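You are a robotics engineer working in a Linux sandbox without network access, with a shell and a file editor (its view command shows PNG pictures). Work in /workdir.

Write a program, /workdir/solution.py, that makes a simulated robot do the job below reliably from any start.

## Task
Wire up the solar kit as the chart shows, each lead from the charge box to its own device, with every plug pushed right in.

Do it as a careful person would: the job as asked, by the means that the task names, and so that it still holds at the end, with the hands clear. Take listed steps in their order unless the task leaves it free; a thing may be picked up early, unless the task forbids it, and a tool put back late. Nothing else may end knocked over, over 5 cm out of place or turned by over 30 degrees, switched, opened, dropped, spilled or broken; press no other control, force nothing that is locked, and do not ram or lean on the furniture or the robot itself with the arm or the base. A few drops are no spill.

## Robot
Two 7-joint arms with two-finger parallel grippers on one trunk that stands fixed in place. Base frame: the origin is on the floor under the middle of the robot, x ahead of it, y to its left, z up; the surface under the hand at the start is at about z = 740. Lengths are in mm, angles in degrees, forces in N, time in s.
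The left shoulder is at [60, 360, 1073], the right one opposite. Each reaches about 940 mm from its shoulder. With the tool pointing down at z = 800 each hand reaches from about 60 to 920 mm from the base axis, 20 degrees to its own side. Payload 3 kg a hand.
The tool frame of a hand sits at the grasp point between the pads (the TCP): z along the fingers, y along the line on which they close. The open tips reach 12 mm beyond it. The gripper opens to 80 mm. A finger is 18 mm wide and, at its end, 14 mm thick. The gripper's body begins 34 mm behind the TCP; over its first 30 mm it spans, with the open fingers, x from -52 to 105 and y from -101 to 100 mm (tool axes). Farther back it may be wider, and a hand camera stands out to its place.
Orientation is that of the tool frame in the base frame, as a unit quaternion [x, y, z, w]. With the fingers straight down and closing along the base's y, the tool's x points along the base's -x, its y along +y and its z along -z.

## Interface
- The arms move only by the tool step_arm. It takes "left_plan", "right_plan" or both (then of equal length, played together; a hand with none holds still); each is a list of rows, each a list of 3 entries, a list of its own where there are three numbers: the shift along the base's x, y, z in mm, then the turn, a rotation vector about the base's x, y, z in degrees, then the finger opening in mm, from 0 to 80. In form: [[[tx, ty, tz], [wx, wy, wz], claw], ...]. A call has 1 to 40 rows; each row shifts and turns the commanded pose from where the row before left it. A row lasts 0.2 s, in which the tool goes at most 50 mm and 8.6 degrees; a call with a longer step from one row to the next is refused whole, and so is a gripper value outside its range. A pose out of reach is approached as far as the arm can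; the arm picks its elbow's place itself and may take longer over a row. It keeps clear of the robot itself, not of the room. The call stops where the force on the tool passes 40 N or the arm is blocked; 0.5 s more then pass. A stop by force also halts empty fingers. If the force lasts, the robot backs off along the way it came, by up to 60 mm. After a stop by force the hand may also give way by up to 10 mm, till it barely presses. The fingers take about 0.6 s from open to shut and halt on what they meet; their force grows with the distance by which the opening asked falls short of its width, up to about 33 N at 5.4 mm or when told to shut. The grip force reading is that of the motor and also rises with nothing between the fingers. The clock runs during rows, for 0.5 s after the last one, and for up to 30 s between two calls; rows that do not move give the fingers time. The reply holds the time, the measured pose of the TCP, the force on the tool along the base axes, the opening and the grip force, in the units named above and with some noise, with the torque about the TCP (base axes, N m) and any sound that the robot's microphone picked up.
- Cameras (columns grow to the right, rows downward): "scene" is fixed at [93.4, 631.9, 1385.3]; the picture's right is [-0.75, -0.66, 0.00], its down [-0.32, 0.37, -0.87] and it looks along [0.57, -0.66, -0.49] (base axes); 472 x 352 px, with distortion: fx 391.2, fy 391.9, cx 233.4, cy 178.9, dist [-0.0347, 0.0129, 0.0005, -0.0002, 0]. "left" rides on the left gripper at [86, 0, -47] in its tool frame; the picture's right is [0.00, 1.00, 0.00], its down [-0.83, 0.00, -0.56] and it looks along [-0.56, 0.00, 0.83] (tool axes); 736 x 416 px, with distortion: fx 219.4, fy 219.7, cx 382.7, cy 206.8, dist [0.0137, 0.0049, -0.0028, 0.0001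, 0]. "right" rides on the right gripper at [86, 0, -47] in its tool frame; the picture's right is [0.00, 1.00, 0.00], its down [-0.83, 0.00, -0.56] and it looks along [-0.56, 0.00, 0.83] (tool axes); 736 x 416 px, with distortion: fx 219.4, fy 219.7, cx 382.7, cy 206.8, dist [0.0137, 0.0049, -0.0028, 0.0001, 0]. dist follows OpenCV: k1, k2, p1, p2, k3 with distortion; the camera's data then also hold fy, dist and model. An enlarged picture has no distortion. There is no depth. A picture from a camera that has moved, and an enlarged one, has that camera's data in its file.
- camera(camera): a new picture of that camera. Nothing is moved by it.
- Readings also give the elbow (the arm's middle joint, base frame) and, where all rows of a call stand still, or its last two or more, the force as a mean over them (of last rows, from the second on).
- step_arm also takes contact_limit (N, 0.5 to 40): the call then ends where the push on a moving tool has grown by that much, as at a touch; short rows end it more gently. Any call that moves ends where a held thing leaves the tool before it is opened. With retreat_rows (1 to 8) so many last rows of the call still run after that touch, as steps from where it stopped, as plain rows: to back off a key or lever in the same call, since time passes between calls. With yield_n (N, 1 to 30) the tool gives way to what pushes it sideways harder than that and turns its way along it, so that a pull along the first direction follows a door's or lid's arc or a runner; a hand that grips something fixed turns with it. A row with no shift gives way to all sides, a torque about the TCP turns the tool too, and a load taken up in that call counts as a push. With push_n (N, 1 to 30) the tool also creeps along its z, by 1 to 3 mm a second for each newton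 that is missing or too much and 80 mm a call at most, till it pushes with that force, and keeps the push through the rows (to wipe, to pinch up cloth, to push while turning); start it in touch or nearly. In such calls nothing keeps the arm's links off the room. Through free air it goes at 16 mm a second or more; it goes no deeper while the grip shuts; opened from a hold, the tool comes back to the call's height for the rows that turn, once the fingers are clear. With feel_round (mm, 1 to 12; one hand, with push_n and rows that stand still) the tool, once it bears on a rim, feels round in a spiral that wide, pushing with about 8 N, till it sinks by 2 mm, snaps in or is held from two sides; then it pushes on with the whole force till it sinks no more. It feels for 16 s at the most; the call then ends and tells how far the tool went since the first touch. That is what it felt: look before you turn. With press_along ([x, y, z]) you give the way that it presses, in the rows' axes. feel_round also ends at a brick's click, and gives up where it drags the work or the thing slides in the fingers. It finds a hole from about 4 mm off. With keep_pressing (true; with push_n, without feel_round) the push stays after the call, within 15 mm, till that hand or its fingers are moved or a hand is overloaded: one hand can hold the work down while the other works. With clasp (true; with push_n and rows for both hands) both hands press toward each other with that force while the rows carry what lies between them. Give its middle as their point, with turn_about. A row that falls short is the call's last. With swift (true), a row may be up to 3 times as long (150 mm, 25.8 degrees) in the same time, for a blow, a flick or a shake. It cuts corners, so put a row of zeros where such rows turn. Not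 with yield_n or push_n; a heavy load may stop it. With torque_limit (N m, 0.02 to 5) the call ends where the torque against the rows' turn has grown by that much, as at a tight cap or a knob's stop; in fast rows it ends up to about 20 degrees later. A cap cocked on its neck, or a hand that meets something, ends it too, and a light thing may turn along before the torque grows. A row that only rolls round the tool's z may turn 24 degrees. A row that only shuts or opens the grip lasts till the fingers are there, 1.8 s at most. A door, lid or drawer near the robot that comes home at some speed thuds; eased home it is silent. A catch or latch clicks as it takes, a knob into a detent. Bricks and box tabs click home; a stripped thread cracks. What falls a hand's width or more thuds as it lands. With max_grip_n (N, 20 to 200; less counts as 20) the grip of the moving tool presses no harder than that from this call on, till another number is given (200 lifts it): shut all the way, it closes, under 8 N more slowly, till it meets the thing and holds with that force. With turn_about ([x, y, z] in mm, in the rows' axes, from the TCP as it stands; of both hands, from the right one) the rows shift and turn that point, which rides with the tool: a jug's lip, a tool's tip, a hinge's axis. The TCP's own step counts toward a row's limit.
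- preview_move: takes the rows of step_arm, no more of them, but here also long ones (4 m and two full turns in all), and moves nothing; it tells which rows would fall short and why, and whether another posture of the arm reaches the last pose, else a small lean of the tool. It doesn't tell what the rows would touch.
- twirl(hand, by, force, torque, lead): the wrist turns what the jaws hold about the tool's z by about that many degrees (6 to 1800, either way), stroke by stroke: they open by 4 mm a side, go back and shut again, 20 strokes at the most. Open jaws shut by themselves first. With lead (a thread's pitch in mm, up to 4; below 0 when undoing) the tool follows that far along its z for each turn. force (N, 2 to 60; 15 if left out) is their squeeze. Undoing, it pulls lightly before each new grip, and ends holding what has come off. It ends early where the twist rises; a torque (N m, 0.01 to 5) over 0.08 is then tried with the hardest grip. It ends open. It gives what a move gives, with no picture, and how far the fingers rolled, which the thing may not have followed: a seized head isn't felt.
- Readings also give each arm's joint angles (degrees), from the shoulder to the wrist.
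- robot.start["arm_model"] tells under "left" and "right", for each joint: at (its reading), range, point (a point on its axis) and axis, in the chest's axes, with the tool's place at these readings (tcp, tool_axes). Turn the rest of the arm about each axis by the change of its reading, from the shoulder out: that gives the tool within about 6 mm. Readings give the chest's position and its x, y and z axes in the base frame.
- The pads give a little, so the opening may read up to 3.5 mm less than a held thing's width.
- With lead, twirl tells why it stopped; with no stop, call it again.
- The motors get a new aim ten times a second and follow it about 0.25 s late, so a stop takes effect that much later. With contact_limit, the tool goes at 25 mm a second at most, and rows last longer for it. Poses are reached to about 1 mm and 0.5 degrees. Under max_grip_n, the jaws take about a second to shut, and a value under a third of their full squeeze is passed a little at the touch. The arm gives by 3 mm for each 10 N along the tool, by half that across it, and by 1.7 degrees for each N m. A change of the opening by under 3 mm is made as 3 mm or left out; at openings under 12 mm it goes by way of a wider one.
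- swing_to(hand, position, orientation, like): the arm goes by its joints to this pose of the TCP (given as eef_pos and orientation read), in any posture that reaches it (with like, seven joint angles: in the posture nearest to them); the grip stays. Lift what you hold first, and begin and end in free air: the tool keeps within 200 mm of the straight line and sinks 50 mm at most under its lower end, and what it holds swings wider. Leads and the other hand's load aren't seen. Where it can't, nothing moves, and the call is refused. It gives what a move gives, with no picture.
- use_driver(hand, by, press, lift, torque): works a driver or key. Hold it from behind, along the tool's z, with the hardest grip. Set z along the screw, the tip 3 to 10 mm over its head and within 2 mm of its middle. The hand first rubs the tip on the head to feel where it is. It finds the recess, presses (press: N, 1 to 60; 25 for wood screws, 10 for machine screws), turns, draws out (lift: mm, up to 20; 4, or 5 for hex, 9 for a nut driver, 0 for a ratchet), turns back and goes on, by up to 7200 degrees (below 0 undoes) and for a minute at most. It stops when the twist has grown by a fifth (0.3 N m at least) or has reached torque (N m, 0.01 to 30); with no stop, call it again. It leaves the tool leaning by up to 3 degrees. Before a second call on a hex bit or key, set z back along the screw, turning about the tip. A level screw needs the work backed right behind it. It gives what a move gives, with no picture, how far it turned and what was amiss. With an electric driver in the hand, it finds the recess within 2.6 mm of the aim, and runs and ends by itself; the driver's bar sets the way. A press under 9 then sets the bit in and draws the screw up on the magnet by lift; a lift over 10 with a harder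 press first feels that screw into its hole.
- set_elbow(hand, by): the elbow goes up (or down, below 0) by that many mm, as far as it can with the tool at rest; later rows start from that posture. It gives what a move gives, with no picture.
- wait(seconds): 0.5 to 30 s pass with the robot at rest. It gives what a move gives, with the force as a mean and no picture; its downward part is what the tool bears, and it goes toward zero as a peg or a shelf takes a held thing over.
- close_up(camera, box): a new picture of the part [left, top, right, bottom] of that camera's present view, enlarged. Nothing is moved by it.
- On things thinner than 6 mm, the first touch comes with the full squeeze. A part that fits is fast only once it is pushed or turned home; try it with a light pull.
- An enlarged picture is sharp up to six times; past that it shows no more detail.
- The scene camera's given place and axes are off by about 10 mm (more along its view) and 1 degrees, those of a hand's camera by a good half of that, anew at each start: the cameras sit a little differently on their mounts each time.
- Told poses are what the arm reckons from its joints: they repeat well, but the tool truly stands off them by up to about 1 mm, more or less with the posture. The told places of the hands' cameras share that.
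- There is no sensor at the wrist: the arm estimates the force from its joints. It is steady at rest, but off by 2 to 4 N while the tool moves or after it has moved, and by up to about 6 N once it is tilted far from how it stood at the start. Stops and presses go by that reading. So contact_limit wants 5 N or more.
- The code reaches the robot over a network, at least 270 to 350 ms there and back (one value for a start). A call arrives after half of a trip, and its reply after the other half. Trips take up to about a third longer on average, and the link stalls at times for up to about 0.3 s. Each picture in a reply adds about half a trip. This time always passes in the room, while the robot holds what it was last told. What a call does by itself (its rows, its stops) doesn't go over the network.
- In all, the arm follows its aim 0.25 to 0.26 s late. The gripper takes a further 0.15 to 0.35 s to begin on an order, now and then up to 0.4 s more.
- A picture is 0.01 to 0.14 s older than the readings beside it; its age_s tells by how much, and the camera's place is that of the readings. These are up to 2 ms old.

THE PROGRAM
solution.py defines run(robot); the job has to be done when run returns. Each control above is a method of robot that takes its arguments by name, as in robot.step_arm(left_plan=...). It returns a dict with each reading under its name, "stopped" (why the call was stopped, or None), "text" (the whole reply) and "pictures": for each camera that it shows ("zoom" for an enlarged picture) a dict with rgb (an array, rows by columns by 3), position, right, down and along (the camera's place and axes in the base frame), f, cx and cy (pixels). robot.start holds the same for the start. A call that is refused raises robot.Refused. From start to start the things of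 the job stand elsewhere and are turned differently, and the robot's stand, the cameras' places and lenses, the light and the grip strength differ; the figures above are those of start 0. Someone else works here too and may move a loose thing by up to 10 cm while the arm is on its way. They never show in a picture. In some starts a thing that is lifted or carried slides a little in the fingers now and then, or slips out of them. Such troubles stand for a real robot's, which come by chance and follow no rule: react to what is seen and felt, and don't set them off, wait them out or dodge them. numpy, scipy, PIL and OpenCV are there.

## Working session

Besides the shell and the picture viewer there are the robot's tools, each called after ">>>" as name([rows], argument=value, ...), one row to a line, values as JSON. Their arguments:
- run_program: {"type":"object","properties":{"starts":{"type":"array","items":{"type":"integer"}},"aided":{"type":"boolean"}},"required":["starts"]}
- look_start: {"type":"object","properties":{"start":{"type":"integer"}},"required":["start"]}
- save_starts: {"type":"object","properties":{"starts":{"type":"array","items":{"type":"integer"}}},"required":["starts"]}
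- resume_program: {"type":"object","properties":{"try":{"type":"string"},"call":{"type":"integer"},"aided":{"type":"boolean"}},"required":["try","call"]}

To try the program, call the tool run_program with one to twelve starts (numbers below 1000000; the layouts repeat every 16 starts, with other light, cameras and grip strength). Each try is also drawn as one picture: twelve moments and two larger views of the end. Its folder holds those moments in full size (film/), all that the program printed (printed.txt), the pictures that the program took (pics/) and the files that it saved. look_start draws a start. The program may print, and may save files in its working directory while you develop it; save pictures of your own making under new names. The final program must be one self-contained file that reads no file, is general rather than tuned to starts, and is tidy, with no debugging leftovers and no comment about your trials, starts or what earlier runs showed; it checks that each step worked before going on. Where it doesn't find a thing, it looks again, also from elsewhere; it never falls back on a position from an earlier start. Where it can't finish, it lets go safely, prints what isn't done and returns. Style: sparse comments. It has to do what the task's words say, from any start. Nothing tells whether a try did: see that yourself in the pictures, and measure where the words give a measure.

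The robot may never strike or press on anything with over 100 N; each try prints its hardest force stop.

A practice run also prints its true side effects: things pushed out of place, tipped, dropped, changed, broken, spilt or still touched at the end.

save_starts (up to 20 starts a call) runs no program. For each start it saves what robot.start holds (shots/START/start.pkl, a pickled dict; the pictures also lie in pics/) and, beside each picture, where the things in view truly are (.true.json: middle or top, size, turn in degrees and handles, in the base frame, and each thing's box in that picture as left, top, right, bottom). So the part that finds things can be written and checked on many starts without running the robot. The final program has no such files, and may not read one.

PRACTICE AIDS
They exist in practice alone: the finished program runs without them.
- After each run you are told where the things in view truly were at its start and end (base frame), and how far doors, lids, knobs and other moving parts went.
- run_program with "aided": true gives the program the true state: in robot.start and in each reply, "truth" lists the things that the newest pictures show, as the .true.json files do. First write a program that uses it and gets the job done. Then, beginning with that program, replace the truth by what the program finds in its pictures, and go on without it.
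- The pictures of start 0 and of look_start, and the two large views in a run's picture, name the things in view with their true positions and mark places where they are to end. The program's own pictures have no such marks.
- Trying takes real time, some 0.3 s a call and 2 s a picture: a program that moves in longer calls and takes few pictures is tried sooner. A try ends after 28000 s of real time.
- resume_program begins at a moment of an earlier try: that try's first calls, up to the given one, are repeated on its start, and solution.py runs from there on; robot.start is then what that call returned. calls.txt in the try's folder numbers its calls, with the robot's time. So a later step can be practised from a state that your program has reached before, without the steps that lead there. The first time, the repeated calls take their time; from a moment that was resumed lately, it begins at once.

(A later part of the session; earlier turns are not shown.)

```bash
cd /workdir && cat src/a_core.py src/c_sight.py
```

```text
"""Wires up the solar kit: each lead from its socket on the charge box to its own device."""
from collections import Counter
from dataclasses import dataclass, replace
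from itertools import product

import cv2
import numpy as np
from scipy import ndimage
from scipy.optimize import least_squares
from scipy.spatial import cKDTree
from scipy.spatial.transform import Rotation

X, Y, Z = np.eye(3)
CHART = {"red": "battery", "yellow": "panel", "white": "lamp", "green": "lantern", "blue": "fan", "black": "radio"}
FACES = {"panel": (0.26, 0.27, 0.27), "lamp": (1.05, 1.04, 1.0), "lantern": (0.3, 0.62, 0.32),
         "fan": (0.24, 0.43, 0.78), "radio": (0.54, 0.37, 0.28)}
PAINT = {"red": (200, 35, 30), "yellow": (225, 185, 30), "white": (225, 225, 220),
         "green": (40, 135, 55), "blue": (35, 85, 185), "black": (35, 35, 38)}
BOX_SOCKETS = dict(zip(PAINT, (100, 60, 20, -20, -60, -100)))
HUES = {"red": (27, 16, 0.95), "yellow": (84, 13, 1.05), "green": (155, 30, 0.45), "blue": (-115, 35, 0.75)}
FLAT = ("blue", "black")
SOCKET_HEIGHT = 52.0
TABLE_DEPTH, TABLE_HALF_WIDTH = 500.0, 700.0
MOVES_PER_LEAD = 14


class Trouble(Exception):
    pass


def turn(axis, degrees):
    return Rotation.from_rotvec(np.multiply(axis, degrees), degrees=True).as_matrix()


def rotvec(R):
    return Rotation.from_matrix(R).as_rotvec(degrees=True)


def wrap(angle):
    return (angle + 180.0) % 360.0 - 180.0


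def ramp(value, zero, one):
    return np.clip((value - zero) / (one - zero), 0, 1)


def heading(yaw):
    return turn(Z, yaw) @ X


def tool(yaw, tilt, roll=0.0):
    """Fingers down, leaning by tilt towards the heading yaw, with the camera behind them."""
    return turn(Z, yaw) @ turn(X, roll) @ turn(Y, 180.0 - tilt)


class View:
    """An undistorted picture with the place of its camera."""

    def __init__(self, picture, mount_error):
        self.rgb = np.asarray(picture["rgb"], np.uint8)
        self.f = picture["f"]
        self.middle = np.array([picture["cx"], picture["cy"]])
        self.told_at = np.array(picture["position"], float)
        axes = np.stack([picture["right"], picture["down"], picture["along"]], 1)
        self.told_axes = Rotation.from_matrix(axes).as_matrix()
        self.correct(mount_error)

    def correct(self, mount_error):
        self.at = self.told_at + self.told_axes @ mount_error[:3]
        self.axes = self.told_axes @ turn(mount_error[3:], 1)

    def project(self, points):
        q = (np.asarray(points) - self.at) @ self.axes
        return q[..., :2] / np.maximum(q[..., 2:], 1e-3) * self.f + self.middle

    def homography(self, origin, across, down):
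        lens = np.array([[self.f, 0, self.middle[0]], [0, self.f, self.middle[1]], [0, 0, 1]])
        return lens @ self.axes.T @ np.stack([across, down, origin - self.at], 1)

    def warp(self, image, origin, across, down, shape, border=cv2.BORDER_CONSTANT):
        return cv2.warpPerspective(image, self.homography(origin, across, down), shape[::-1], borderMode=border,
                                   flags=cv2.INTER_LINEAR | cv2.WARP_INVERSE_MAP)

    def plane(self, *grid):
        """The picture laid onto a plane, and where on it the picture has data."""
        seen = self.warp(np.full(self.rgb.shape[:2], 255, np.uint8), *grid) == 255
        return self.warp(self.rgb, *grid, cv2.BORDER_REPLICATE).astype(np.float32), seen


class Arm:
    def __init__(self, robot, name, readings):
        self.robot, self.name, self.readings = robot, name, readings
        self.side = 1 if name == "left" else -1
        self.opening = float(np.clip(self.read("grip_width"), 0, 80))
        self.shoulder = np.add(robot.start["chest position"], robot.start["arm_model"][name]["point"][0])
        self.kit, self.heard = None, ""
        self.mount_error = np.zeros(6)
        self.lens = robot.start["pictures"][name]
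        self.mounts = []
        self.note_mount(View(self.lens, self.mount_error))

    def read(self, what):
        return np.array(self.readings[f"{self.name}_{what}"], float)

    @property
    def at(self):
        return self.read("eef_pos")

    @property
    def axes(self):
        return Rotation.from_quat(self.read("orientation")).as_matrix()

    def note_mount(self, view):
        self.mounts.append((self.axes.T @ (view.told_at - self.at), self.axes.T @ view.told_axes))
        self.mount_at = np.mean([m[0] for m in self.mounts], 0)
        self.mount_axes = Rotation.from_matrix([m[1] for m in self.mounts]).mean().as_matrix()

    def pose(self, at, yaw, tilt):
        """A pose of the tool, from the kit's frame to the base's."""
        return self.kit.base(at), tool(self.kit.yaw + yaw, tilt)

    def unwound(self, yaw):
        """The same heading, within the turn that the wrist can make."""
        return wrap(yaw + 50 * self.side) - 50 * self.side

    @property
    def yaw(self):
        across = self.axes[:, 1]
        return self.unwound(np.degrees(np.arctan2(-across[0], across[1])) - self.kit.yaw)

    @property
    def tilt(self):
        return np.degrees(np.arcsin(-self.axes[2, 0]))

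    @property
    def place(self):
        return self.kit.local(self.at)

    def strain(self, at, yaw, tilt=28):
        """A cost that rises as a place and heading in the kit's frame near the end of the arm's reach."""
        way = self.kit.base(at) - self.shoulder
        twist = (self.unwound(yaw) - np.degrees(np.arctan2(way[..., 1], way[..., 0]))) * self.side
        to_wrist = np.linalg.norm(way[..., :2], axis=-1) - 210 * np.sin(np.radians(tilt)) * np.cos(np.radians(twist))
        return 30 * (ramp(twist, 95, 135) ** 2 + ramp(twist, -150, -200) ** 2
                     + ramp(to_wrist, 760, 815) ** 2 + ramp(to_wrist - 2 * tilt, 270, 210) ** 2)

    def within_reach(self, at, R):
        """The pose, shifted level if the arm would be folded tight or at full stretch there."""
        way = at - R[:, 2] * 210 - self.shoulder
        level = np.linalg.norm(way[:2])
        least, most = (np.sqrt(max(radius ** 2 - way[2] ** 2, 0)) for radius in (335, 775))
        return at + way * (1, 1, 0) * (np.clip(level, least, most) / level - 1), R

    def halfway(self, start, end, yaw, tilt):
        """The pose by which the hand passes between two places in the kit's frame as it takes on this yaw and tilt."""
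        return self.within_reach(*self.pose((start + end) / 2, (self.yaw + self.unwound(yaw)) / 2, (self.tilt + tilt) / 2))

    def rows(self, poses, step=40.0, spin=8.0):
        rows, p0, R0 = [], self.at, self.axes
        for p, R in poses:
            shift, twist = np.asarray(p) - p0, rotvec(R @ R0.T)
            n = int(max(np.linalg.norm(shift) / step, np.linalg.norm(twist) / spin)) + 1
            rows += [[(shift / n).tolist(), (twist / n).tolist(), self.opening]] * n
            p0, R0 = np.asarray(p), R
        return rows

    def still(self, n):
        return [[[0.0] * 3, [0.0] * 3, self.opening]] * n

    def note(self, reply):
        self.readings.update(reply)
        self.heard += " ".join(line for line in reply["text"].splitlines() if line.startswith("heard"))
        dbg_move(self, reply)  #DBG
        return reply

    def play(self, rows, **options):
        """Runs the rows and returns why they were stopped, if they were."""
        for i in range(0, len(rows), 40):
            reply = self.note(self.robot.step_arm(**{f"{self.name}_plan": rows[i:i + 40]}, **options))
            if reply["stopped"]:
                return reply["stopped"]
        return None

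    def go(self, *poses, step=40.0, spin=8.0, settle=0, **options):
        return self.play(self.rows(poses, step, spin) + self.still(settle), **options)

    def reaches(self, *poses):
        rows = self.rows(poses, step=400.0, spin=70.0)
        reply = self.robot.preview_move(**{f"{self.name}_plan": rows})
        if "fall short" in reply["text"]: dbg(reply["text"])  #DBG
        return "fall short" not in reply["text"]

    def raise_elbow(self):
        aside = np.cross(Z, self.at - self.axes[:, 2] * 210 - self.shoulder)
        if abs((self.read("elbow") - self.shoulder) @ aside) > 110 * np.linalg.norm(aside):
            self.note(self.robot.set_elbow(hand=self.name, by=250))

    @property
    def contorted(self):
        return (abs(self.read("joint angles")[[0, 2, 4]]) > 105).any()

    def is_at(self, at, R):
        return np.linalg.norm(self.at - at) < 6 and np.linalg.norm(rotvec(R @ self.axes.T)) < 4

    def rest(self):
        """Takes the hand out of the other arm's way, with the elbow up."""
        at, R = self.shoulder + (340, 190 * self.side, -20), tool(0, 0)
        self.go(self.within_reach((self.at + at) / 2, tool(self.yaw / 2 if self.kit else 0, 0)), (at, R))
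        if self.contorted or not self.is_at(at, R):
            self.note(self.robot.swing_to(hand=self.name, position=at.tolist(), orientation=[0.0, 1.0, 0.0, 0.0],
                                          like=[0.0, -20.0, 0.0, 130.0, 0.0, 70.0, 0.0]))
        if not self.is_at(at, R):
            raise Trouble(f"the {self.name} arm is stuck")
        self.raise_elbow()

    def grip(self, opening, **options):
        self.opening = float(opening)
        self.play(self.still(2), **options)
        return float(self.read("grip_width"))

    def look(self, points):
        """An enlarged picture of the part of the view that holds these points."""
        axes = self.axes @ self.mount_axes
        q = (np.asarray(points) - self.at - self.axes @ self.mount_at) @ axes - self.mount_error[:3]
        q = q @ turn(self.mount_error[3:], 1)
        pixels = q[:, :2] / np.maximum(q[:, 2:], 1.0) * self.lens["f"] + [self.lens["cx"], self.lens["cy"]]
        full = np.array(self.lens["rgb"].shape[1::-1])
        low, high = np.clip(pixels.min(0), 0, full), np.clip(pixels.max(0), 0, full)
        size = full * np.clip(((high - low) / full).max(), 1 / 6, 0.98)
        low = np.clip((low + high - size) / 2, 0, full - size)
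        box = [int(v) for v in (*low, *(low + size))]
        view = View(self.robot.close_up(camera=self.name, box=box)["pictures"]["zoom"], self.mount_error)
        if len(self.mounts) < 30:
            self.note_mount(view)
        return view


def around(centre, half):
    return np.asarray(centre) + np.array([[a, b, c] for a in (-1, 1) for b in (-1, 1) for c in (-1, 1)]) * half


# ---- the leads ----

TIP_LIKENESS, SHADOW_LIKENESS = {"white": 0.4}, {"black": 0.5}


def body_half(colour):
    return np.array([15.0, 9.0, 6.0] if colour in FLAT else [15.0, 7.0, 7.0])


class Plug:
    """A plug in the kit's frame: x, y, z of its body's middle, then yaw, pitch and roll. Its own x is its tip's way."""

    def __init__(self, colour, pose):
        self.colour, self.pose, self.half = colour, np.array(pose, float), body_half(colour)
        self.at, self.yaw = self.pose[:3], wrap(self.pose[3])
        self.axes = Rotation.from_euler("ZYX", self.pose[3:], degrees=True).as_matrix()
        self.score, self.cord = 0.0, np.zeros((0, 3))
        trust = ramp(self.at[2] - self.half[2], 0.3, 1.0)
        self.raised, self.sag = trust * (self.at[2] - self.half[2]), trust * self.pose[4]

    def overlaps(self, other):
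        ends = 16 * abs(self.axes[:, 0] @ other.axes[:, 0])
        return (abs((other.at - self.at) @ self.axes) < self.half + other.half + (ends, -2.5, -5)).all()

    def outline(self, eye, rays):
        """How much of each ray's pixel the body with its sleeve, and the metal tip, cover."""
        eye, rays = (eye - self.at) @ self.axes, rays @ self.axes
        j, k = [1, 2, 0], [2, 0, 1]
        a, b = rays[:, j], rays[:, k]
        length = np.hypot(a, b) + 1e-9
        a, b = a / length, b / length

        def cover(x, half, radius):
            o, h = eye - X * x, np.subtract(half, radius)
            gaps = abs(o[j] * b - o[k] * a) - h[j] * abs(b) - h[k] * abs(a)
            return 0.5 - 0.5 * np.tanh((gaps.max(1) - radius) / 1.0)

        tip = (5, 6, 2.3) if self.colour in FLAT else (5, 2.7, 2.7)
        body, tip = np.maximum(cover(0, self.half, 2.2), cover(-19, (6, 3.7, 3.7), 3.0)), cover(20, tip, 1.5)
        return (body * (1 - tip), tip) if eye[0] > 15 else (body, tip * (1 - body))

    def points(self):
        body = np.mgrid[-1:1:7j, -1:1:3j, -1:1:3j].reshape(3, -1).T * self.half
        ends = [[x, y, z] for x in (-24, -20, 20, 24) for y in (-3.5, 3.5) for z in (-2, 3)]
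        return self.at + np.vstack([body, ends]) @ self.axes.T


class Shot:
    """A view of the table in the kit's frame, with each pixel's likeness to the colours of the leads."""

    def __init__(self, view, kit):
        self.view, self.kit, self.eye = view, kit, kit.local(view.at)
        v, u = np.indices(view.rgb.shape[:2], np.float32)
        self.rays = np.dstack([u - view.middle[0], v - view.middle[1], u * 0 + view.f]) @ (view.axes.T @ kit.axes)
        x, y = (self.eye[i] + self.rays[..., i] * self.eye[2] / np.maximum(-self.rays[..., 2], 1e-3) for i in (0, 1))
        self.within_edges = (x > 4 - TABLE_DEPTH) & (abs(y) < TABLE_HALF_WIDTH - 4)
        self.on_table = self.within_edges & (x < -17)
        level = np.log(cv2.GaussianBlur(view.rgb.astype(np.float32), (0, 0), 0.6) + 8)
        table = self.table_level(level)
        unshaded = cv2.blur(cv2.morphologyEx(table, cv2.MORPH_CLOSE, np.ones((21, 21))), (5, 5))
        self.masks = self.colours(*(level - cv2.resize(t, level.shape[1::-1]) for t in (table, unshaded)))

    def table_level(self, level):
        """The bare table's colour at each pixel, shadows included."""
        small, bare = level[2::4, 2::4], self.on_table[2::4, 2::4]
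        table = np.median(small[bare], 0)
        for size, spread in ((15, 9.0), (9, 0.3)):
            off = small - table
            bare = bare & (np.ptp(off, axis=2) < 0.22) & (abs(off.mean(2)) < spread)
            nearest = ndimage.distance_transform_edt(~bare, return_distances=False, return_indices=True)
            table = cv2.medianBlur(((small[tuple(nearest)] - 2) * 70 + 0.5).astype(np.uint8), size) / 70 + 2
        return cv2.blur(table.astype(np.float32), (3, 3))

    def colours(self, off, off_unshaded):
        light, a, b = off.mean(2), off[..., 0] - off[..., 1], (off[..., 0] + off[..., 1]) / 2 - off[..., 2]
        hue, strength = np.degrees(np.arctan2(b, a)), np.hypot(a, b)
        grey = ramp(strength, 0.3, 0.15)
        masks = {"white": ramp(light, 0.05, 0.45) * grey,
                 "black": ramp(off_unshaded.mean(2), -0.1, -0.65) * grey * self.on_table}
        for colour, (middle, width, full) in HUES.items():
            masks[colour] = ramp(strength, 0.15 * full, full) * ramp(abs(wrap(hue - middle)), width + 8, width)
        return {colour: mask * self.within_edges for colour, mask in masks.items()}

    def window(self, plug):
        corners = self.view.project(self.kit.base(around(plug.at, (32, 32, 10))))
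        low, high = np.maximum(corners.min(0), 0).astype(int), np.maximum(corners.max(0), 0).astype(int)
        return np.s_[low[1]:high[1], low[0]:high[0]]

    def without(self, plugs, colour):
        mask = self.masks[colour].copy()
        for plug in plugs:
            window = self.window(plug)
            covered = np.max(plug.outline(self.eye, self.rays[window].reshape(-1, 3)), 0)
            mask[window] *= covered.reshape(mask[window].shape) < 0.02
        return mask


def fit_plug(plug, shots, known=()):
    """The pose near this one whose outline best matches the colour in all shots."""
    data = []
    for shot in shots:
        window = shot.window(plug)
        rays = shot.rays[window].reshape(-1, 3)
        nearest = (plug.at - shot.eye) @ rays.T / (rays ** 2).sum(1)
        passing = (shot.eye + rays * nearest[:, None] - plug.at) @ plug.axes
        near = np.flatnonzero((abs(passing[:, 0]) < 28) & (np.hypot(passing[:, 1], passing[:, 2]) < 16))
        near = np.random.default_rng(0).permutation(near)[:900]
        masks = {colour: mask[window].ravel()[near] for colour, mask in shot.masks.items()}
        own = masks.pop(plug.colour)
        foreign = np.max([ramp(m, 0.75, 1.0) if colour == "black" else m for colour, m in masks.items()], 0)
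        free = 1 - np.max([p.outline(shot.eye, rays[near])[0] for p in known] + [0 * own], 0)
        data.append((shot.eye, rays[near], own * free, 1 - foreign, free))

    def compare(trial):
        parts = []
        for eye, rays, own, clear, free in data:
            body, tip = trial.outline(eye, rays)
            parts.append([body * free, tip, own, clear])
        return np.hstack(parts)

    def misfit(pose):
        trial = Plug(plug.colour, pose)
        body, tip, own, weight = compare(trial)
        expected = body + TIP_LIKENESS.get(plug.colour, 0) * tip + SHADOW_LIKENESS.get(plug.colour, 0) * (1 - body - tip)
        sunk = max(abs(trial.axes[2]) @ (trial.half - 2.2) + 2.2 - pose[2], 0)
        return np.r_[(pose - plug.pose) / (6, 6, 5, 30, 10, 5), 5 * sunk, (expected - own) * weight]

    fit = least_squares(misfit, plug.pose, method="lm", x_scale=(1, 1, 1, 4, 4, 6), ftol=2e-3, max_nfev=70)
    found = Plug(plug.colour, fit.x)
    body, tip, own, weight = compare(found)
    inside, outside = body * weight, (1 - body + (8 if plug.colour in FLAT else 0) * tip) * weight
    found.score = inside @ own / (inside.sum() + 20) - outside @ own / (outside.sum() + 20)
    return found


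class Scene:
    """The loose plugs and the cords on the table, from shots taken from several places."""
    CELL = 2.0
    LOW, HIGH = np.arange(2.0, 18, 3), np.arange(21.0, 58, 4)

    def __init__(self, shots, middle, half, loose):
        self.shots, self.middle, self.half = shots, middle, half
        self.corner = middle - 1.35 * half
        self.shape = tuple(int(size / self.CELL) for size in np.minimum(middle + 1.35 * half, (-10, np.inf)) - self.corner)
        self.plugs, self.cords = [], {}
        for colour in PAINT:
            hull = self.hull([shot.masks[colour] for shot in shots], self.LOW)
            plugs = self.find_plugs(colour, hull, loose[colour])
            likeness, height = self.cord_map(colour, plugs)
            for plug in plugs:
                plug.cord = self.follow_cord(plug, likeness, height)[0]
            self.plugs += plugs
            self.cords[colour] = self.ridge(likeness, height, 0.7 if colour == "black" else 0.35)

    def grid(self, kit, z):
        return kit.base([*self.corner, z]), kit.axes[:, 1] * self.CELL, kit.axes[:, 0] * self.CELL

    def hull(self, masks, heights):
        """How far all shots agree on the colour, for each place at each height."""
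        return np.min([[shot.view.warp(mask, *self.grid(shot.kit, z), self.shape) for z in heights]
                       for shot, mask in zip(self.shots, masks)], 0)

    def find_plugs(self, colour, hull, count):
        yaws = np.arange(0, 180, 15.0)
        u, v = np.mgrid[-21:22:3, -12:13:3].reshape(2, -1)
        width = body_half(colour)[1]
        solid = (abs(u) < 15) & (abs(v) < width)
        empty = (abs(u) > 15) & (abs(v) > 4) | (abs(v) > width)
        weights = solid / solid.sum() - 0.7 * empty / empty.sum()
        offsets = np.stack([turn(Z, yaw)[:2, :2] @ [u, v] for yaw in yaws], 1) / self.CELL
        guesses = []
        for z, layer in zip(self.LOW[2::2], hull[2::2]):
            thick = cv2.blur(layer, (5, 5))
            for cell in np.argwhere(thick > 0.45)[:1000 * count]:
                scores = ndimage.map_coordinates(layer, offsets + cell[:, None, None], order=1) @ weights
                guesses.append((scores.max() - z / 100, [*(self.corner + cell * self.CELL), z, yaws[scores.argmax()], 0, 0]))
        plugs, tried = [], []
        for _, pose in sorted(guesses, reverse=True):
            if len(plugs) == count or len(tried) > count + 1:
                break
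            if not any((abs((pose[:3] - p.at) @ p.axes)[:2] < (20, 11)).all() for p in tried):
                tried.append(self.either_way(Plug(colour, pose), plugs, hull[:3].max(0)))
                if tried[-1].score > 0.42 and not any(plug.overlaps(tried[-1]) for plug in self.plugs + plugs):
                    plugs.append(tried[-1])
        return plugs

    def either_way(self, guess, known, likeness):
        """Fits the plug both ways round and keeps the way that has its cord behind it."""
        ahead = fit_plug(guess, self.shots, known)
        back = fit_plug(Plug(guess.colour, [*ahead.at, ahead.yaw + 180, 0, 0]), self.shots, known)
        merits = [plug.score + 0.2 * self.follow_cord(plug, likeness, likeness, 10)[1] for plug in (ahead, back)]
        ahead.other = back.other = abs(merits[0] - merits[1])  #DBG
        return ahead if merits[0] > merits[1] else back

    def cord_map(self, colour, plugs):
        """Seen from above: how like this cord each place is, and at what height."""
        masks = [shot.without(plugs, colour) for shot in self.shots]
        low = self.hull(masks, self.LOW)
        lying = cv2.dilate(low[0], np.ones((3, 3)))
        for shot, mask in zip(self.shots, masks):
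            onto_picture = shot.view.homography(*self.grid(shot.kit, self.LOW[0]))
            mask *= cv2.warpPerspective(lying, onto_picture, mask.shape[::-1]) < 0.35
        hull = np.vstack([low, self.hull(masks, self.HIGH)])
        level = np.argmax([cv2.GaussianBlur(layer ** 2, (0, 0), 1.5) for layer in hull], 0)
        return np.take_along_axis(hull, level[None], 0)[0], np.r_[self.LOW, self.HIGH][level]

    def ridge(self, likeness, height, least):
        found = (likeness > least) & (likeness > 0.8 * cv2.dilate(likeness, np.ones((3, 3))))
        found &= likeness - cv2.morphologyEx(likeness, cv2.MORPH_OPEN, np.ones((7, 7))) > 0.3
        points = np.c_[self.corner + np.argwhere(found) * self.CELL, np.where(height > 6, height, 2)[found]]
        return points[(points[:, 0] < -18) & (points[:, 0] < -0.6 * points[:, 2])]

    def follow_cord(self, plug, likeness, height, steps=50):
        """Points 5 mm apart along the cord from the plug's sleeve on, and how plain it was to see."""
        point, yaw, path, total = (plug.at - plug.axes[:, 0] * 25)[:2], plug.yaw + 180, [], 0.0
        bends = np.arange(-36, 37, 4.0)
        while len(path) < steps:
            ways = np.stack([np.cos(np.radians(yaw + bends)), np.sin(np.radians(yaw + bends))])
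            cells = ((point - self.corner)[:, None, None] + ways[..., None] * np.arange(3, 22, 2.0)) / self.CELL
            scores = ndimage.map_coordinates(likeness, cells, order=1).mean(1) - abs(bends) / 400
            best = scores.argmax()
            if scores[best] < 0.12 and len(path) > 3:
                break
            point, yaw, total = point + ways[:, best] * 5, yaw + bends[best], total + scores[best]
            path.append([*point, np.median(ndimage.map_coordinates(height, cells[:, best, :3], order=0))])
        return np.array(path), total / steps
```

```bash
cd /workdir && cat var.py t34.py
```

```text
import os
PAR=dict(c=.12,dark=2,n=15000,inner=-.7,sl=.5,tb=1,ts=.5,te=.5,rear=.5,d0=2.2,d1=1.3); PAR.update(eval('dict(%s)'%os.environ.get('PAR','')))
def edge_probes(on_edge, gap):
    """Pairs of short lines on a flat plug, the lighter one first; with the weight of their difference and of its size."""
    w, h, tip_w, tip_h = (5.5, 8.5, 2.3, 6) if on_edge else (8.5, 5.5, 6, 2.3)
    pairs = [((21, 0, tip_h), (10, 0, h), Y * (tip_w - 1.5), PAR['tb'], 0), ((25 - gap, 0, tip_h), (25 + gap, 0, tip_h), Y * (tip_w - 1.5), PAR['te']/2, PAR['te']/2),
             ((-14.5 - gap, 0, h), (-14.5 + gap, 0, h), Y * (w - 2), 0, PAR['rear']), ((15 + gap, 0, h), (15 - gap, 0, h), Y * (w - 2), 0, PAR['rear'])]
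    for s in (1, -1):
        pairs += [((0, s * (w + gap), h), (0, s * (w - gap), h), X * 12, 0, 1),
                  ((21, s * (tip_w - gap), tip_h), (21, s * (tip_w + gap), tip_h), X * 2.5, PAR['ts']*.7, PAR['ts']*.3),
                  ((-23, s * 7, 0), (-23, 0, 0), X * 3, PAR['sl'], 0),
                  ((0, s * (w - 3), h), (0, 0, h), X * 11, 0, PAR['inner'])]
    lines = np.array([[np.add(middle, np.linspace(-1, 1, 5)[:, None] * p[2]) for middle in p[:2]] for p in pairs])
    return lines.astype(np.float32), np.array([p[3:] for p in pairs])


def edge_scores(poses, on_edge, gap, shots):
    lines, weights = edge_probes(on_edge, gap)
    axes = Rotation.from_euler("ZYX", poses[:, 3:], degrees=True).as_matrix().astype(np.float32)
    points = lines.reshape(-1, 3) @ axes.transpose(0, 2, 1) + poses[:, None, :3].astype(np.float32)
    total = 0
    for shot in shots:
        if not hasattr(shot,'tones'):
            L=np.log(cv2.GaussianBlur(shot.view.rgb.astype(np.float32),(0,0),0.6)+8).mean(2)
            shot.tones=np.dstack([L,shot.masks['black']]).astype(np.float32)
        q = (points - shot.eye.astype(np.float32)) @ (shot.kit.axes.T @ shot.view.axes).astype(np.float32)
        pixels = q[..., :2] / q[..., 2:] * np.float32(shot.view.f) + shot.view.middle.astype(np.float32)
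        light, dark = cv2.remap(shot.tones, pixels, None, cv2.INTER_LINEAR, borderMode=cv2.BORDER_REPLICATE).reshape(-1, *lines.shape[:3], 2).transpose(4, 0, 1, 2, 3)
        steps = np.tanh((light[:, :, 0] - light[:, :, 1]) / PAR['c']).mean(2)
        total += steps @ weights[:, 0] + abs(steps) @ weights[:, 1] + PAR['dark'] * np.minimum(2 * dark[:, weights[:, 1] < 0], 1).mean((1, 2, 3))
    return total / len(shots) / (weights[weights > 0].sum() + PAR['dark'])


def either_way(self, guess, known, likeness):
    rng, best = np.random.default_rng(0), None
    for on_edge in (False, True):
        low = 9 if on_edge else 6
        poses = [*guess.at[:2], low + 4, 0, 0, 0] + rng.uniform(-1, 1, (PAR['n'], 6)) * (14, 14, 5, 180, 8, 0)
        for spread, keep in ((1.5, 150), (1.0, 60), (0.7, 20), (0.4, 10), (0.0, 10)):
            for p in known:
                poses = poses[(abs((poses[:, :3] - p.at) @ p.axes) > (26, 11, 9)).any(1)]
            scores = edge_scores(poses, on_edge, np.interp(spread, (.7, 1.5), (PAR['d1'], PAR['d0'])), self.shots)
            floor = low + np.radians(abs(poses[:, 4:])) @ (13, 5)
            scores -= 0.02 * np.maximum(floor - poses[:, 2], 0) + ((poses[:, 4:] / (120, 150)) ** 2).sum(1)
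            order = np.argsort(-scores)[:keep]
            poses = np.repeat(poses[order], 2000 // keep, 0)
            poses += rng.normal(0, spread, poses.shape) * (1, 1, 1, 4, 4, 6)
        if best is None or scores[order[0]] > best.score:
            best = Plug('black', poses[0]); best.score = scores[order[0]]; best.other = on_edge
    return best
Scene.either_way=either_way
from off import *
import multiprocessing as mp, zlib
cv2.setNumThreads(1)
exec(open('var.py').read(),G) if __import__('os').environ.get('PAR') else None
B=pickle.load(open('bench.pkl','rb'))
def shots_of(b):
    kit=mkkit(b['kit']); S=[]
    for c in pickle.loads(zlib.decompress(b['shots'])):
        s=Shot.__new__(Shot); s.view=view=mkview(c['view']); s.kit=kit; s.eye=kit.local(view.at)
        v,u=np.indices(view.rgb.shape[:2],np.float32)
        s.rays=np.dstack([u-view.middle[0],v-view.middle[1],u*0+view.f])@(view.axes.T@kit.axes)
        s.masks={k:m.astype(np.float32)/255 for k,m in c['masks'].items()}; S.append(s)
    return S
def one(i):
    b=B[i]; S=shots_of(b); t0=time.process_time()
    if min(min(s.view.rgb.shape[:2]) for s in S)<20: return [],0
    sc=Scene.__new__(Scene); sc.shots=S; sc.corner=(b['at'][:2]-62).round(); sc.shape=(int((min(b['at'][0]+62,-10)-sc.corner[0])/2),62); sc.plugs=[]
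    n=sum(np.abs(np.array(p[0] if b['truth'] else p[:3])[:2]-b['at'][:2]).max()<55 for p in b['truth'] or b['old'])
    hull=sc.hull([s.masks['black'] for s in S],sc.LOW)
    return [(p.pose,p.score,p.other) for p in sc.find_plugs('black',hull,n)],time.process_time()-t0
def sheet(items,out='v/crops.png'):
    rows=[]
    for i,poses in items:
        b=B[i]; S=shots_of(b); ims=[]; kit=S[0].kit
        for s in S[:2]:
            v=s.view; q=v.project(kit.base(b['at'])); k=1.7*np.linalg.norm(kit.base(b['at'])-v.at)/v.f
            M=np.array([[-k,0,65+k*q[0]],[0,-k,60+k*q[1]]]); im=bgr(cv2.warpAffine(v.rgb,M,(130,120),flags=cv2.INTER_CUBIC)*1.4)
            for ps,col in zip(poses,((0,0,255),(0,255,0))):
              for pose in ps:
                p=Plug('black',pose); a,c=(tuple((M@[*w,1]).round().astype(int).tolist()) for w in v.project(kit.base(p.at+np.array([[-15],[25]])*p.axes[:,0])))
                cv2.line(im,a,c,col,1); cv2.circle(im,c,2,col,-1)
            ims.append(im)
        cv2.putText(ims[0],b['name'],(3,10),0,.38,(255,255,255),1); rows.append(np.hstack(ims))
    while len(rows)%5: rows.append(rows[0]*0)
    cv2.imwrite(out,np.vstack([np.hstack(rows[i:i+5]) for i in range(0,len(rows),5)]))
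def nearest(b,r): return min(r,key=lambda p:np.linalg.norm(p[0][:3]-b['at'])) if r else None
if __name__=='__main__':
    with mp.Pool(2) as p: R=p.map(one,range(len(B)),8)
    print('cpu',np.mean([r[1] for r in R])); R=[r[0] for r in R]
    pickle.dump(R,open(f'/tmp/bench_{sys.argv[1]}.pkl','wb'))
    E=[];bad=[]
    for i,(b,r) in enumerate(zip(B,R)):
        p=nearest(b,r)
        if p is None or np.linalg.norm(p[0][:3]-b['at'])>25: bad.append(b['name']+'-'); continue
        if b['truth']:
            t=min(b['truth'],key=lambda t:np.linalg.norm(t[0]-b['at'])); e=np.r_[(p[0][:3]-t[0])@turn(Z,p[0][3]),wrap(2*(p[0][3]-t[1]))/2]
            E.append(e)
            if abs(e[:2]).max()>4 or abs(e[3])>10: bad.append(b['name']+str(e.round().astype(int)).replace('  ',' '))
    E=np.array(E); print('median',np.median(E,0),'p90',np.percentile(abs(E),90,axis=0),'scores',np.percentile([nearest(b,r)[1] for b,r in zip(B,R) if r],[1,10,50]),'margin',np.percentile([nearest(b,r)[2] for b,r in zip(B,R) if r],[1,10,50])); print(len(bad),*bad)
    if len(sys.argv)>2:
        R0=pickle.load(open(f'/tmp/bench_{sys.argv[2]}.pkl','rb')); D=[]
        for i,(b,r,r0) in enumerate(zip(B,R,R0)):
            p,q=nearest(b,r),nearest(b,r0)
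            d=99 if (p is None)!=(q is None) else 0 if p is None else np.linalg.norm(p[0][:3]-q[0][:3])+abs(wrap(p[0][3]-q[0][3]))/3
            if d>5: D.append((d,i,([q[0]] if q else [],[p[0]] if p else [])))
        D.sort(key=lambda d:-d[0]); print('differ',len(D)); sheet([d[1:] for d in D[:30]])
```

```bash
cd /workdir && sed -i 's/best.other = on_edge/best.other = float(on_edge)/' var.py && time OMP_NUM_THREADS=1 PAR="x=1" python3 t34.py e1 base
```

```text
cpu 0.6929995258685967
median [-0.79 -0.17 -0.34  0.89] p90 [2.42 1.74 1.33 3.53] scores [0.72 0.77 0.87] margin [0. 0. 0.]
10 016:56:6[ 0  0 -1 -89] 016:56:11[-1 -2 1 82] 016:56:12[-1 -1 1 18] 016:56:13[-1 -2 1 18] 016:56:14[-1 -1 -1 22] 016:56:16[ 0 -1 -1 30] 016:56:20[-1 -2 1 11] 016:56:29[-1 -1 -1 26] 020:111:9- 025:120:3-
differ 70
real	2m39.231s
user	4m57.683s
sys	0m15.601s
```

```bash
cd /workdir && cat src/d_plan.py src/e_hands.py
```

```text
# ---- ways to get at a plug ----

FINGER = 14.5
HAND_PARTS = [((0, 0, -72), (18, 101, 38)), ((-35, 0, -62), (17, 45, 17)), ((69, 0, -72), (19, 30, 25)),
              ((77, 0, -82), (28, 30, 20)), ((0, 0, -190), (50, 50, 80))]
HAND_CORNERS = np.vstack([around(*part) for part in HAND_PARTS])


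def tip_drop(tilt):
    """How far the fingers reach below the TCP."""
    return 12 * np.cos(np.radians(tilt)) + 9 * abs(np.sin(np.radians(tilt)))


def hand_reach(yaw, tilt):
    """How far the hand stands out from the TCP towards the devices."""
    return (HAND_CORNERS @ tool(yaw, tilt)[0]).max()


def hand_gaps(q):
    return np.min([(abs(q - centre) - half).max(-1) for centre, half in HAND_PARTS], 0)


def distances(points, others):
    return cKDTree(others).query(points)[0] if len(others) else np.full(np.shape(points)[:-1], np.inf)


@dataclass(eq=False)
class Socket:
    """The radio is the tallest thing in the row: the hand must lean back further and hold the plug shorter there."""
    colour: str
    owner: str
    at: np.ndarray
    filled: bool = False

    def __post_init__(self):
        self.tilt, self.set_back = (31.0, 11.0) if self.owner == "radio" else (28.0, 8.0)
        self.plug = Plug(self.colour, [*(self.at - X * 15.5), 0, 0, 0])

    def shows_empty(self, view, kit):
        return find_plate(view, kit.base(self.at), kit.yaw, self.colour in FLAT, pale=self.owner == "lamp") is not None

    def bars(self, plug):
        """Whether a plug seated here would keep the hand from that loose one."""
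        nearest = -hand_reach(plug.yaw, 28) - 4
        poses = [([min(plug.at[0], nearest), plug.at[1], 16], tool(plug.yaw, 28))]
        if plug.at[0] > nearest:
            poses.append((plug.at - heading(plug.yaw) * 10 + (16, 0, 15), tool(0, 30)))
        return any(hand_gaps((self.plug.points() - at) @ R).min() < 7 for at, R in poses)


@dataclass(eq=False)
class Move:
    """A way to get at a plug: where the hand goes down, in the kit's frame, and what it does from there."""
    kind: str
    plug: Plug
    at: np.ndarray
    yaw: float
    tilt: float
    opening: float
    cost: float
    widths: tuple = (0.0, 0.0)
    behind: float = 0.0
    twist: float = 0.0
    arm: Arm = None
    socket: Socket = None
    lane: np.ndarray = None
    guarded: bool = False

    def wall_gap(self):
        return -self.at[0] - hand_reach(self.yaw, self.tilt)


class Surroundings:
    """Everything on the table but one plug and the first stretch of its cord."""

    def __init__(self, scene, plug, sockets):
        self.scene, self.plug = scene, plug
        self.fast_ends = [s.at for s in sockets if s.filled and s.colour == plug.colour]
        self.others = [p for p in scene.plugs if p is not plug]
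        seated = [socket.plug for socket in sockets if socket.filled]
        other_end = [p.cord[:5] for p in self.others if p.colour == plug.colour]
        self.solid = np.vstack([p.points() for p in self.others + seated] + other_end + [np.zeros((0, 3))])
        own = np.vstack([plug.at - plug.axes[:, 0] * 25, plug.cord[:32]])
        self.cords = np.vstack([points[distances(points[:, :2], own[:, :2]) > 5] if colour == plug.colour else points
                                for colour, points in scene.cords.items()])
        for other in scene.plugs:
            q = (self.cords - other.at) @ other.axes
            glint = (abs(q - (21, 0, 0)) < (7, other.half[1] - 1, 7)).all(1)
            self.cords = self.cords[~glint & ~(abs(q + (0, 0, 4)) < other.half + (1, 0.5, 0)).all(1)]
        drawn_out = Plug(plug.colour, [-122, *plug.pose[1:]])
        self.open_ground = -158 if any(s.filled and s.bars(drawn_out) for s in sockets) else -122

    def hindrance(self, move):
        """A cost for all that the hand would meet or pinch on its way down."""
        R, cost = tool(move.yaw, move.tilt), 0.0
        for points, size, many, weights in ((self.solid, 1.5, 2, (14, 14)), (self.cords, 2.5, 10, (8, 0.6))):
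            points = points[(abs(points - move.at) < 135).all(1)]
            q = (points - move.at - np.array([0, 8, 16, 30, 45])[:, None, None] * Z) @ R
            flare = 0.6 * np.clip(-4 - q[..., 2], 0, 24)
            fingers = np.max([abs(q[..., 0]) - 9, abs(q[..., 1]) - move.opening / 2 - FINGER - flare, q[..., 2] - 12], 0)
            for gaps, weight in zip((fingers, hand_gaps(q)), weights):
                cost += weight * np.tanh(ramp(gaps.min(0), size, size - 3).sum() / many)
        return cost

    def crossed(self, start, end):
        """Whether a cord lies across this stretch of the plug's length."""
        q = (self.cords - self.plug.at) @ self.plug.axes
        return np.sum((q[:, 0] > start) & (q[:, 0] < end) & (abs(q[:, 1]) < 14) & (q[:, 2] > 3)) > 4

    def in_lane(self):
        """The plugs that lie where this one has to be drawn out, and whether cords lie there."""
        x, y, _ = self.plug.at - heading(self.plug.yaw) * 8
        cords = (abs(self.cords[:, 1] - y) < 25) & (self.cords[:, 0] > self.open_ground - 26) & (self.cords[:, 0] < x - 8)
        return [p for p in self.others if abs(p.at[1] - y) < 48 and self.open_ground - 26 < p.at[0] < x], cords.sum() > 10

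    def takes(self, socket):
        """The grip that plugs in: by the rear of the body, with the hand leaning back from the socket."""
        plug, width = self.plug, 2 * self.plug.half[1]
        widest = 18.0 if plug.raised > 1 else width
        tilt, set_back = min(socket.tilt - plug.sag, 35), np.interp(plug.sag, (-8, -2), (13, socket.set_back))
        at = plug.at - heading(plug.yaw) * set_back
        at[2] = tip_drop(tilt) + 1.2 + max(plug.raised + 8 * np.sin(np.radians(plug.sag)), 0)
        askew = 2 * ramp(plug.sag, -6, -14) + 6 * (ramp(plug.sag, 18, 28) + ramp(plug.raised, 7, 14))
        for slack, cost in ((9, 0.0), (5, 0.6)):
            yield Move("plug in", plug, at, plug.yaw, tilt, widest + slack, cost + askew,
                       (10.2, widest + 1), set_back, socket=socket)

    def holds(self):
        """Grips that will do to lay the plug elsewhere: by its body, sleeve or tip, or by its cord."""
        plug, width = self.plug, 2 * self.plug.half[1]
        spots = []
        for along, size, cost in ((0, width, 0.0), (-8, width, 0.1), (8, width, 0.3), (-27.5, 9, 0.8), (27.5, 12, 2.0)):
            point = plug.at + plug.axes[:, 0] * along
            for floor, high in ((max(point[2] - 5, 2.6), 0.0), (max(point[2] - 3, 5.5), 0.5)):
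                spots += [(point, plug.yaw, floor, size + slack, -along, cost + high + tight)
                          for slack, tight in ((10, 0.0), (5, 0.7))]
        for i in range(1, min(len(plug.cord) - 1, 20), 2):
            way = plug.cord[i - 1] - plug.cord[i + 1]
            floor = max(plug.cord[i, 2] - 8, 1.0)
            spots.append((plug.cord[i], np.degrees(np.arctan2(way[1], way[0])), floor, 14, 30 + 5 * i, 2.5 + 0.25 * i))
        for point, yaw, floor, opening, behind, cost in spots:
            for tilt, twist in ((0, 0), (0, 180)) + ((20, 0), (20, 180), (20, 20), (20, -20)) * int(point[0] > -115):
                at = np.array([*point[:2], floor + tip_drop(tilt)]) - heading(yaw + twist) * tilt / 8
                skewed = twist % 180 != 0
                yield Move("lay aside", plug, at, yaw + twist, tilt, opening + 7 * skewed,
                           cost + tilt / 40 + 0.3 * (twist == 180) + skewed, (0.8, width + 5), behind, twist)

    def rakes(self):
        """Shut fingers go down behind a plug that lies too near the devices for a grip, and draw it out."""
        plug, points = self.plug, self.plug.points()
        for along, cost in ((-8, 0.0), (0, 0.3), (-16, 0.3), (10, 1.0)):
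            point = plug.at + plug.axes[:, 0] * along
            far_side = points[abs(points[:, 1] - point[1]) < FINGER + 2, 0].max()
            for tilt in (18, 30, 35):
                heel = np.array([9, 0, 12]) @ tool(0, tilt)[0]
                wanted = far_side - heel + 6 * np.tan(np.radians(tilt)) + 2.5
                at = np.array([min(wanted, -hand_reach(0, tilt) - 3), point[1], max(point[2] + 0.5, 6.5) + tip_drop(tilt)])
                short = wanted - at[0]
                yield Move("draw out", plug, at, 0.0, tilt, 0.0, 1.0 + cost + tilt / 60 + 0.03 * short ** 2)

    def resting_places(self, move, next_arm):
        """Poses (x, y, yaw) on open ground from which the next arm can take the plug, the best first."""
        plug = self.plug
        low = np.maximum(self.scene.middle - 0.9 * self.scene.half, (55 - TABLE_DEPTH, 65 - TABLE_HALF_WIDTH))
        high = np.minimum(self.scene.middle + 0.9 * self.scene.half, (-145, TABLE_HALF_WIDTH - 65))
        x, y, yaw = np.mgrid[high[0]:low[0]:-12, low[1]:high[1]:12, -120:121:15].reshape(3, -1)
        places, ways = np.c_[x, y], np.c_[np.cos(np.radians(yaw)), np.sin(np.radians(yaw))]
        cost = sum(weight * ramp(distances(places + ways * along, points[:, :2]), clear, 5) ** 1.5
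                   for along, points, clear, weight in ((-4, self.solid, 46, 30), (-4, self.cords, 38, 10),
                                                        (-55, self.solid, 28, 4), (-105, self.solid, 45, 4),
                                                        (-35, self.cords[self.cords[:, 2] > 25], 110, 8)))
        cord = plug.cord[:40]
        anchor = cord[-1, :2] + (cord[-1, :2] - cord[-4, :2]) / 3 * (40 - len(cord))
        pull = places - ways * 80 - anchor
        stretch = np.linalg.norm(pull, axis=1) - 145
        before, after = (np.degrees(np.arctan2(way[..., 1], way[..., 0])) for way in (plug.at[:2] - anchor, pull))
        bend = plug.yaw + wrap(before - plug.yaw) + wrap(after - before) - yaw
        cost += 3 * ramp(stretch, 0, -120) + 3 * ramp(stretch, 60, 260) + (bend / 110) ** 2
        trail = anchor + pull * np.linspace(0, 1, 12)[:, None, None]
        for other in self.others:
            cost += 1.5 * ramp(np.linalg.norm(trail - other.at[:2], axis=2).min(0), 45, 15)
        for end in self.fast_ends:
            cost += 20 * ramp(np.linalg.norm(places - ways * 80 - end[:2], axis=1), 380, 480)
        way_there = np.linalg.norm(places - plug.at[:2], axis=1)
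        cost += way_there / 150 + 3 * ramp(way_there + abs(wrap(yaw - plug.yaw)), 50, 20)
        hands, arm = places - ways * move.behind, move.arm
        cost += 10 * ramp(x - 80 * ways[:, 0], 40 - TABLE_DEPTH, -TABLE_DEPTH)
        cost += arm.strain(np.c_[hands, 0 * x], yaw + move.twist, move.tilt)
        cost += 20 * (abs(arm.unwound(yaw + move.twist) - arm.unwound(move.yaw) - yaw + plug.yaw) > 180)
        cost += 6 * ramp(y * next_arm.side, -120, -520)
        cost += np.max([next_arm.strain(np.c_[places, 0 * x], yaw + spring_back)
                        for spring_back in (0.3 * bend + 12 * next_arm.side, np.clip(bend, -35, 35))], 0)
        return np.c_[x, y, yaw][np.argsort(cost)]


# ---- the handling ----

TURNING_LINE = -145.0
TOUCH = 8.0
HOIST_HEIGHT = 615.0


def route(arm, at, yaw, tilt, height):
    """Poses that lead to the given height before a place. All turning is done well away from the devices."""
    here, tilt = arm.place, min(tilt, 18)
    start = np.array([min(here[0], TURNING_LINE), here[1], here[2]])
    end = np.array([min(at[0], TURNING_LINE), at[1], height])
    return [(arm.kit.base(start), arm.axes), arm.halfway(start, end, yaw, tilt), arm.pose(end, yaw, tilt)]


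def way_to(move):
    arm = move.arm
    stand_off = X * max(15 - move.wall_gap(), 0)
    poses = [arm.pose(move.at + lift, move.yaw, move.tilt) for lift in (Z * 62 - stand_off, Z * 24 - stand_off, Z * 18, 0)]
    return route(arm, move.at, move.yaw, move.tilt, 115) + poses


def reach(arm, *poses, **options):
    if arm.go(*poses, **options) or not arm.is_at(*poses[-1]):
        raise Trouble(f"the {arm.name} hand was held up on its way")


def go_down(move, may_stop_short):
    arm, poses = move.arm, way_to(move)
    arm.opening = float(move.opening)
    reach(arm, *poses[:3], settle=1)
    reach(arm, *poses[3:5], step=22, spin=4, settle=2)
    arm.go(*poses[5:], step=3.5, contact_limit=TOUCH)
    if np.linalg.norm(arm.at - poses[-1][0]) > may_stop_short:
        raise Trouble("something lies under the fingers")


def check_grip(move):
    if not move.widths[0] <= move.arm.read("grip_width") <= move.widths[1]:
        raise Trouble(f"the {move.plug.colour} plug is not in the fingers as it should be")


def convey(move, *poses, **options):
    """Once other leads are fast a cord can snag, so the hand then goes slowly and stops at a pull."""
    if move.guarded:
        options["contact_limit"] = TOUCH + 4
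    reach(move.arm, *poses, step=16, spin=6, **options)
    check_grip(move)


def pick_up(move, near, height):
    """Grips the plug, slides it out from under any cord and lifts it. Returns its tip in the tool's frame."""
    arm, plug = move.arm, move.plug
    go_down(move, 3.0 if move.socket else 5.5)
    if not move.widths[0] <= arm.grip(0) <= move.widths[1]:
        arm.grip(move.opening)
        raise Trouble(f"the fingers did not get the {plug.colour} plug as they should")
    tip = plug.at + heading(plug.yaw) * 25
    tip[2] = plug.half[2] + plug.raised - 25 * np.sin(np.radians(plug.sag))
    tip = (tip - (arm.place + move.at) / 2) @ tool(move.yaw, move.tilt) * (1, 0, 1)
    stations = [arm.place + Z * 3]
    if near.crossed(-min(move.behind, 30), 27):
        stations.append(stations[0] - heading(plug.yaw) * 45 + Z * 3)
    elif move.behind < 0 and near.crossed(-20, -move.behind):
        stations.append(stations[0] + heading(plug.yaw) * 45 + Z * 3)
    stations.append(np.append((stations[-1] - heading(plug.yaw) * 15 * bool(move.socket))[:2], height))
    for station in stations:
        station[0] = min(station[0], max(stations[0][0], TURNING_LINE))
    convey(move, *(arm.pose(p, move.yaw, move.tilt) for p in stations))
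    return tip


def carry(move, at, yaw, height):
    convey(move, *route(move.arm, at, yaw, move.tilt, height))


def carrying_height(move):
    return 62 + 0.6 * max(move.behind - 30, 0)


def way_down(move, place):
    """The plug comes in nose first, so that its cord trails straight and does not turn it back."""
    way, floor = heading(place[2]), tip_drop(move.tilt) + 2.6
    at = np.array([*place[:2], floor if move.behind > 45 else max(move.at[2] + min(5.5 - move.plug.raised, 1.8), floor)])
    at -= way * move.behind
    return [[*(at - way * 65)[:2], carrying_height(move)], at - way * 20 + Z * 18, at + Z * 10, at]


def lay_down(move, places):
    arm = move.arm
    for place in places[:400:40]:
        stations, yaw = way_down(move, place), place[2] + move.twist
        poses = [arm.pose(p, yaw, move.tilt) for p in stations]
        if arm.reaches(*route(arm, stations[0], yaw, move.tilt, stations[0][2]), *poses):
            dbg('place', place)  #DBG
            carry(move, stations[0], yaw, stations[0][2])
            arm.go(*poses[1:], contact_limit=TOUCH)
            arm.grip(arm.read("grip_width") + 9)
            return
    raise Trouble("no place to lay the plug down")


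def way_to_lane(move):
    """Stations (x, y, z, yaw, tilt) that hoist a lead clear of the table and pay it out along a lane, free plug first."""
    arm = move.arm
    start, end = move.lane if move.twist == 180 else move.lane[::-1]
    yaw = 0.87 * np.degrees(np.arctan2(end[1] - start[1], end[0] - start[0]))
    above = [min(move.at[0], TURNING_LINE), move.at[1], HOIST_HEIGHT]
    apex = arm.kit.local(arm.within_reach(*arm.pose(above, 0, 0))[0])
    first, last = arm.unwound(move.yaw), arm.unwound(yaw + move.twist)
    return np.array([[*above[:2], carrying_height(move), first, move.tilt], [*apex, first, 0], [*start, HOIST_HEIGHT, last, 0]]
                    + [[*at, last, move.tilt] for at in way_down(move, [*end, yaw])])


def eased(arm, start, end, rows):
    """Poses from one station to the next that gather and lose speed gently, so that a hanging lead does not swing."""
    shares = (1 - np.cos(np.linspace(0, np.pi, rows + 1)[1:, None])) / 2
    return [arm.within_reach(*arm.pose(station[:3], *station[3:])) for station in start + (end - start) * shares]


def can_be_made(move):
    poses = way_to(move)
    if move.kind == "lay out":
        stations = way_to_lane(move)
        poses += [pose for start, end in zip(stations, stations[1:]) for pose in eased(move.arm, start, end, 2)]
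    return move.arm.reaches(*poses)


def lay_out(move):
    arm, stations = move.arm, way_to_lane(move)
    reach(arm, arm.pose(stations[0, :3], *stations[0, 3:]), step=14)
    for start, end, rows in zip(stations, stations[1:], (30, 30, 38)):
        reach(arm, *eased(arm, start, end, rows))
        check_grip(move)
    arm.go(*(arm.pose(station[:3], *station[3:]) for station in stations[4:]), contact_limit=TOUCH)
    arm.grip(arm.read("grip_width") + 9)


def draw_out(move, near):
    arm = move.arm
    go_down(move, 9.0)
    goal = np.array([min(near.open_ground + 14, move.at[0] - 40), move.at[1], move.at[2] - tip_drop(move.tilt) + tip_drop(15)])
    reach(arm, arm.pose(move.at - X * 12, 0, move.tilt), arm.pose(goal, 0, 15), step=5, contact_limit=TOUCH + 4)
    arm.go(arm.pose(goal + (6, 0, 12), 0, 15), step=14)


def on_edge(move):
    return move.plug.colour in FLAT and move.arm.read("grip_width") < 15.5


def regrip(move, helper, tip, tilt, y):
    """The other hand pinches the metal tip and sets the plug flat and straight, and the first hand takes it anew."""
    arm, yaw, point = move.arm, -90 * move.arm.side, np.array([-220.0, y, 170.0])
    place, axes = arm.kit.base(point), turn(Z, arm.kit.yaw + yaw) @ turn(Y, -31)
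    new_tip = np.array([25 + move.socket.set_back, 0, -9.5]) @ tool(0, move.socket.tilt)

    def hold(tip, tilt):
        return place - axes @ tool(0, tilt) @ tip, axes @ tool(0, tilt)

    def pinch(gap, roll):
        return place + axes[:, 0] * (5.5 + gap), axes @ tool(180, 90, -roll * helper.side)

    convey(move, *route(arm, point, yaw, 0, point[2]))
    arm.raise_elbow()
    reach(arm, hold(tip, tilt), step=18, spin=6, settle=2)
    check_grip(move)
    roll, way = 0 if on_edge(move) else 90, route(helper, point + heading(yaw) * 130, -yaw, 0, 250)
    helper.opening = 30.0
    try:
        reach(helper, *way, pinch(40, roll), settle=1)
        reach(helper, pinch(0, roll), step=5, contact_limit=TOUCH + 2, settle=2)
        dbg_regrip(move, helper, 'near')  #DBG
        if not 2 < helper.grip(0) < 8:
            raise Trouble(f"the {helper.name} hand did not get the plug's tip")
        arm.grip(44)
        helper.go(pinch(0, 90), settle=1)
        arm.go(hold(new_tip, move.socket.tilt), step=3, spin=3, settle=2)
        dbg_regrip(move, helper, 'rolled')  #DBG
        arm.grip(0)
    finally:
        helper.grip(30)
        helper.go((helper.at - helper.axes[:, 2] * 40, helper.axes), way[-1])
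        helper.rest()
    check_grip(move)
    if on_edge(move):
        raise Trouble("the plug is still on its edge")
    reach(arm, arm.pose(point, yaw, 18), step=18, spin=6)
    return new_tip, move.socket.tilt


def push_home(arm, rim, tip):
    """Pushes until the plug snaps in. One that binds is rocked about its tip, with its tail at several heights."""
    def depth():
        return arm.kit.local(arm.at + arm.axes @ tip)[0] - rim

    ahead = arm.kit.axes[:, 0].tolist()
    if "snap" not in arm.heard:
        arm.play(arm.still(7), push_n=24, press_along=ahead)
    rocking = [[(sign * shift).tolist(), (sign * twist).tolist(), 0.0] for shift, twist in ((-0.5 * Z, -Y), (0.4 * Y, Z))
               for sign in (1, 0.5, -0.5, -1, -1, -0.5, 0.5, 1)]
    for lean in (0, 4, 4):
        if "snap" in arm.heard or depth() < 1.5:
            break
        leaning = [[[0.0] * 3, [0.0, -1.0, 0.0], 0.0]] * lean
        arm.play(arm.still(3) + leaning + rocking, push_n=29, press_along=ahead, turn_about=(arm.axes @ tip).tolist())
        dbg('NOTE lean%d' % lean); dbg_tip(_D['move'])  #DBG
    return "snap" in arm.heard


def plug_in(move, tip, tilt):
    arm, socket = move.arm, move.socket
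    tilt = max(tilt, socket.tilt - 2) + (socket.colour in FLAT)
    at_rim = socket.at - tool(0, tilt) @ tip

    def pose(ahead, up=0):
        return arm.pose(at_rim + (ahead, 0, up), 0, tilt)

    reach(arm, pose(-45, 24), pose(-18), step=18, spin=4, settle=2)
    dbg_held(move)  #DBG
    for spiral in (0, 4, 8):
        check_grip(move)
        if not arm.go(pose(-4), step=4, contact_limit=TOUCH, settle=1):
            arm.go(pose(9 if spiral == 0 else -1.5), step=1.5, contact_limit=6)
        dbg('depth', arm.place[0] - at_rim[0]); dbg_tip(move)  #DBG
        if spiral:
            arm.play(arm.still(10), push_n=22, press_along=arm.kit.axes[:, 0].tolist(), feel_round=spiral)
            dbg_tip(move)  #DBG
        if push_home(arm, socket.at[0], tip):
            socket.filled = True
            arm.grip(move.widths[1] + 7)
            dbg('seated', spiral, arm.place - at_rim); dbg_tip(move)  #DBG
            return
        dbg('not seated', arm.place - at_rim); dbg_tip(move)  #DBG
        arm.go((arm.kit.base(arm.place - X * 20), arm.axes), step=3, settle=1)
    reach(arm, pose(-45, 24), step=10)
```

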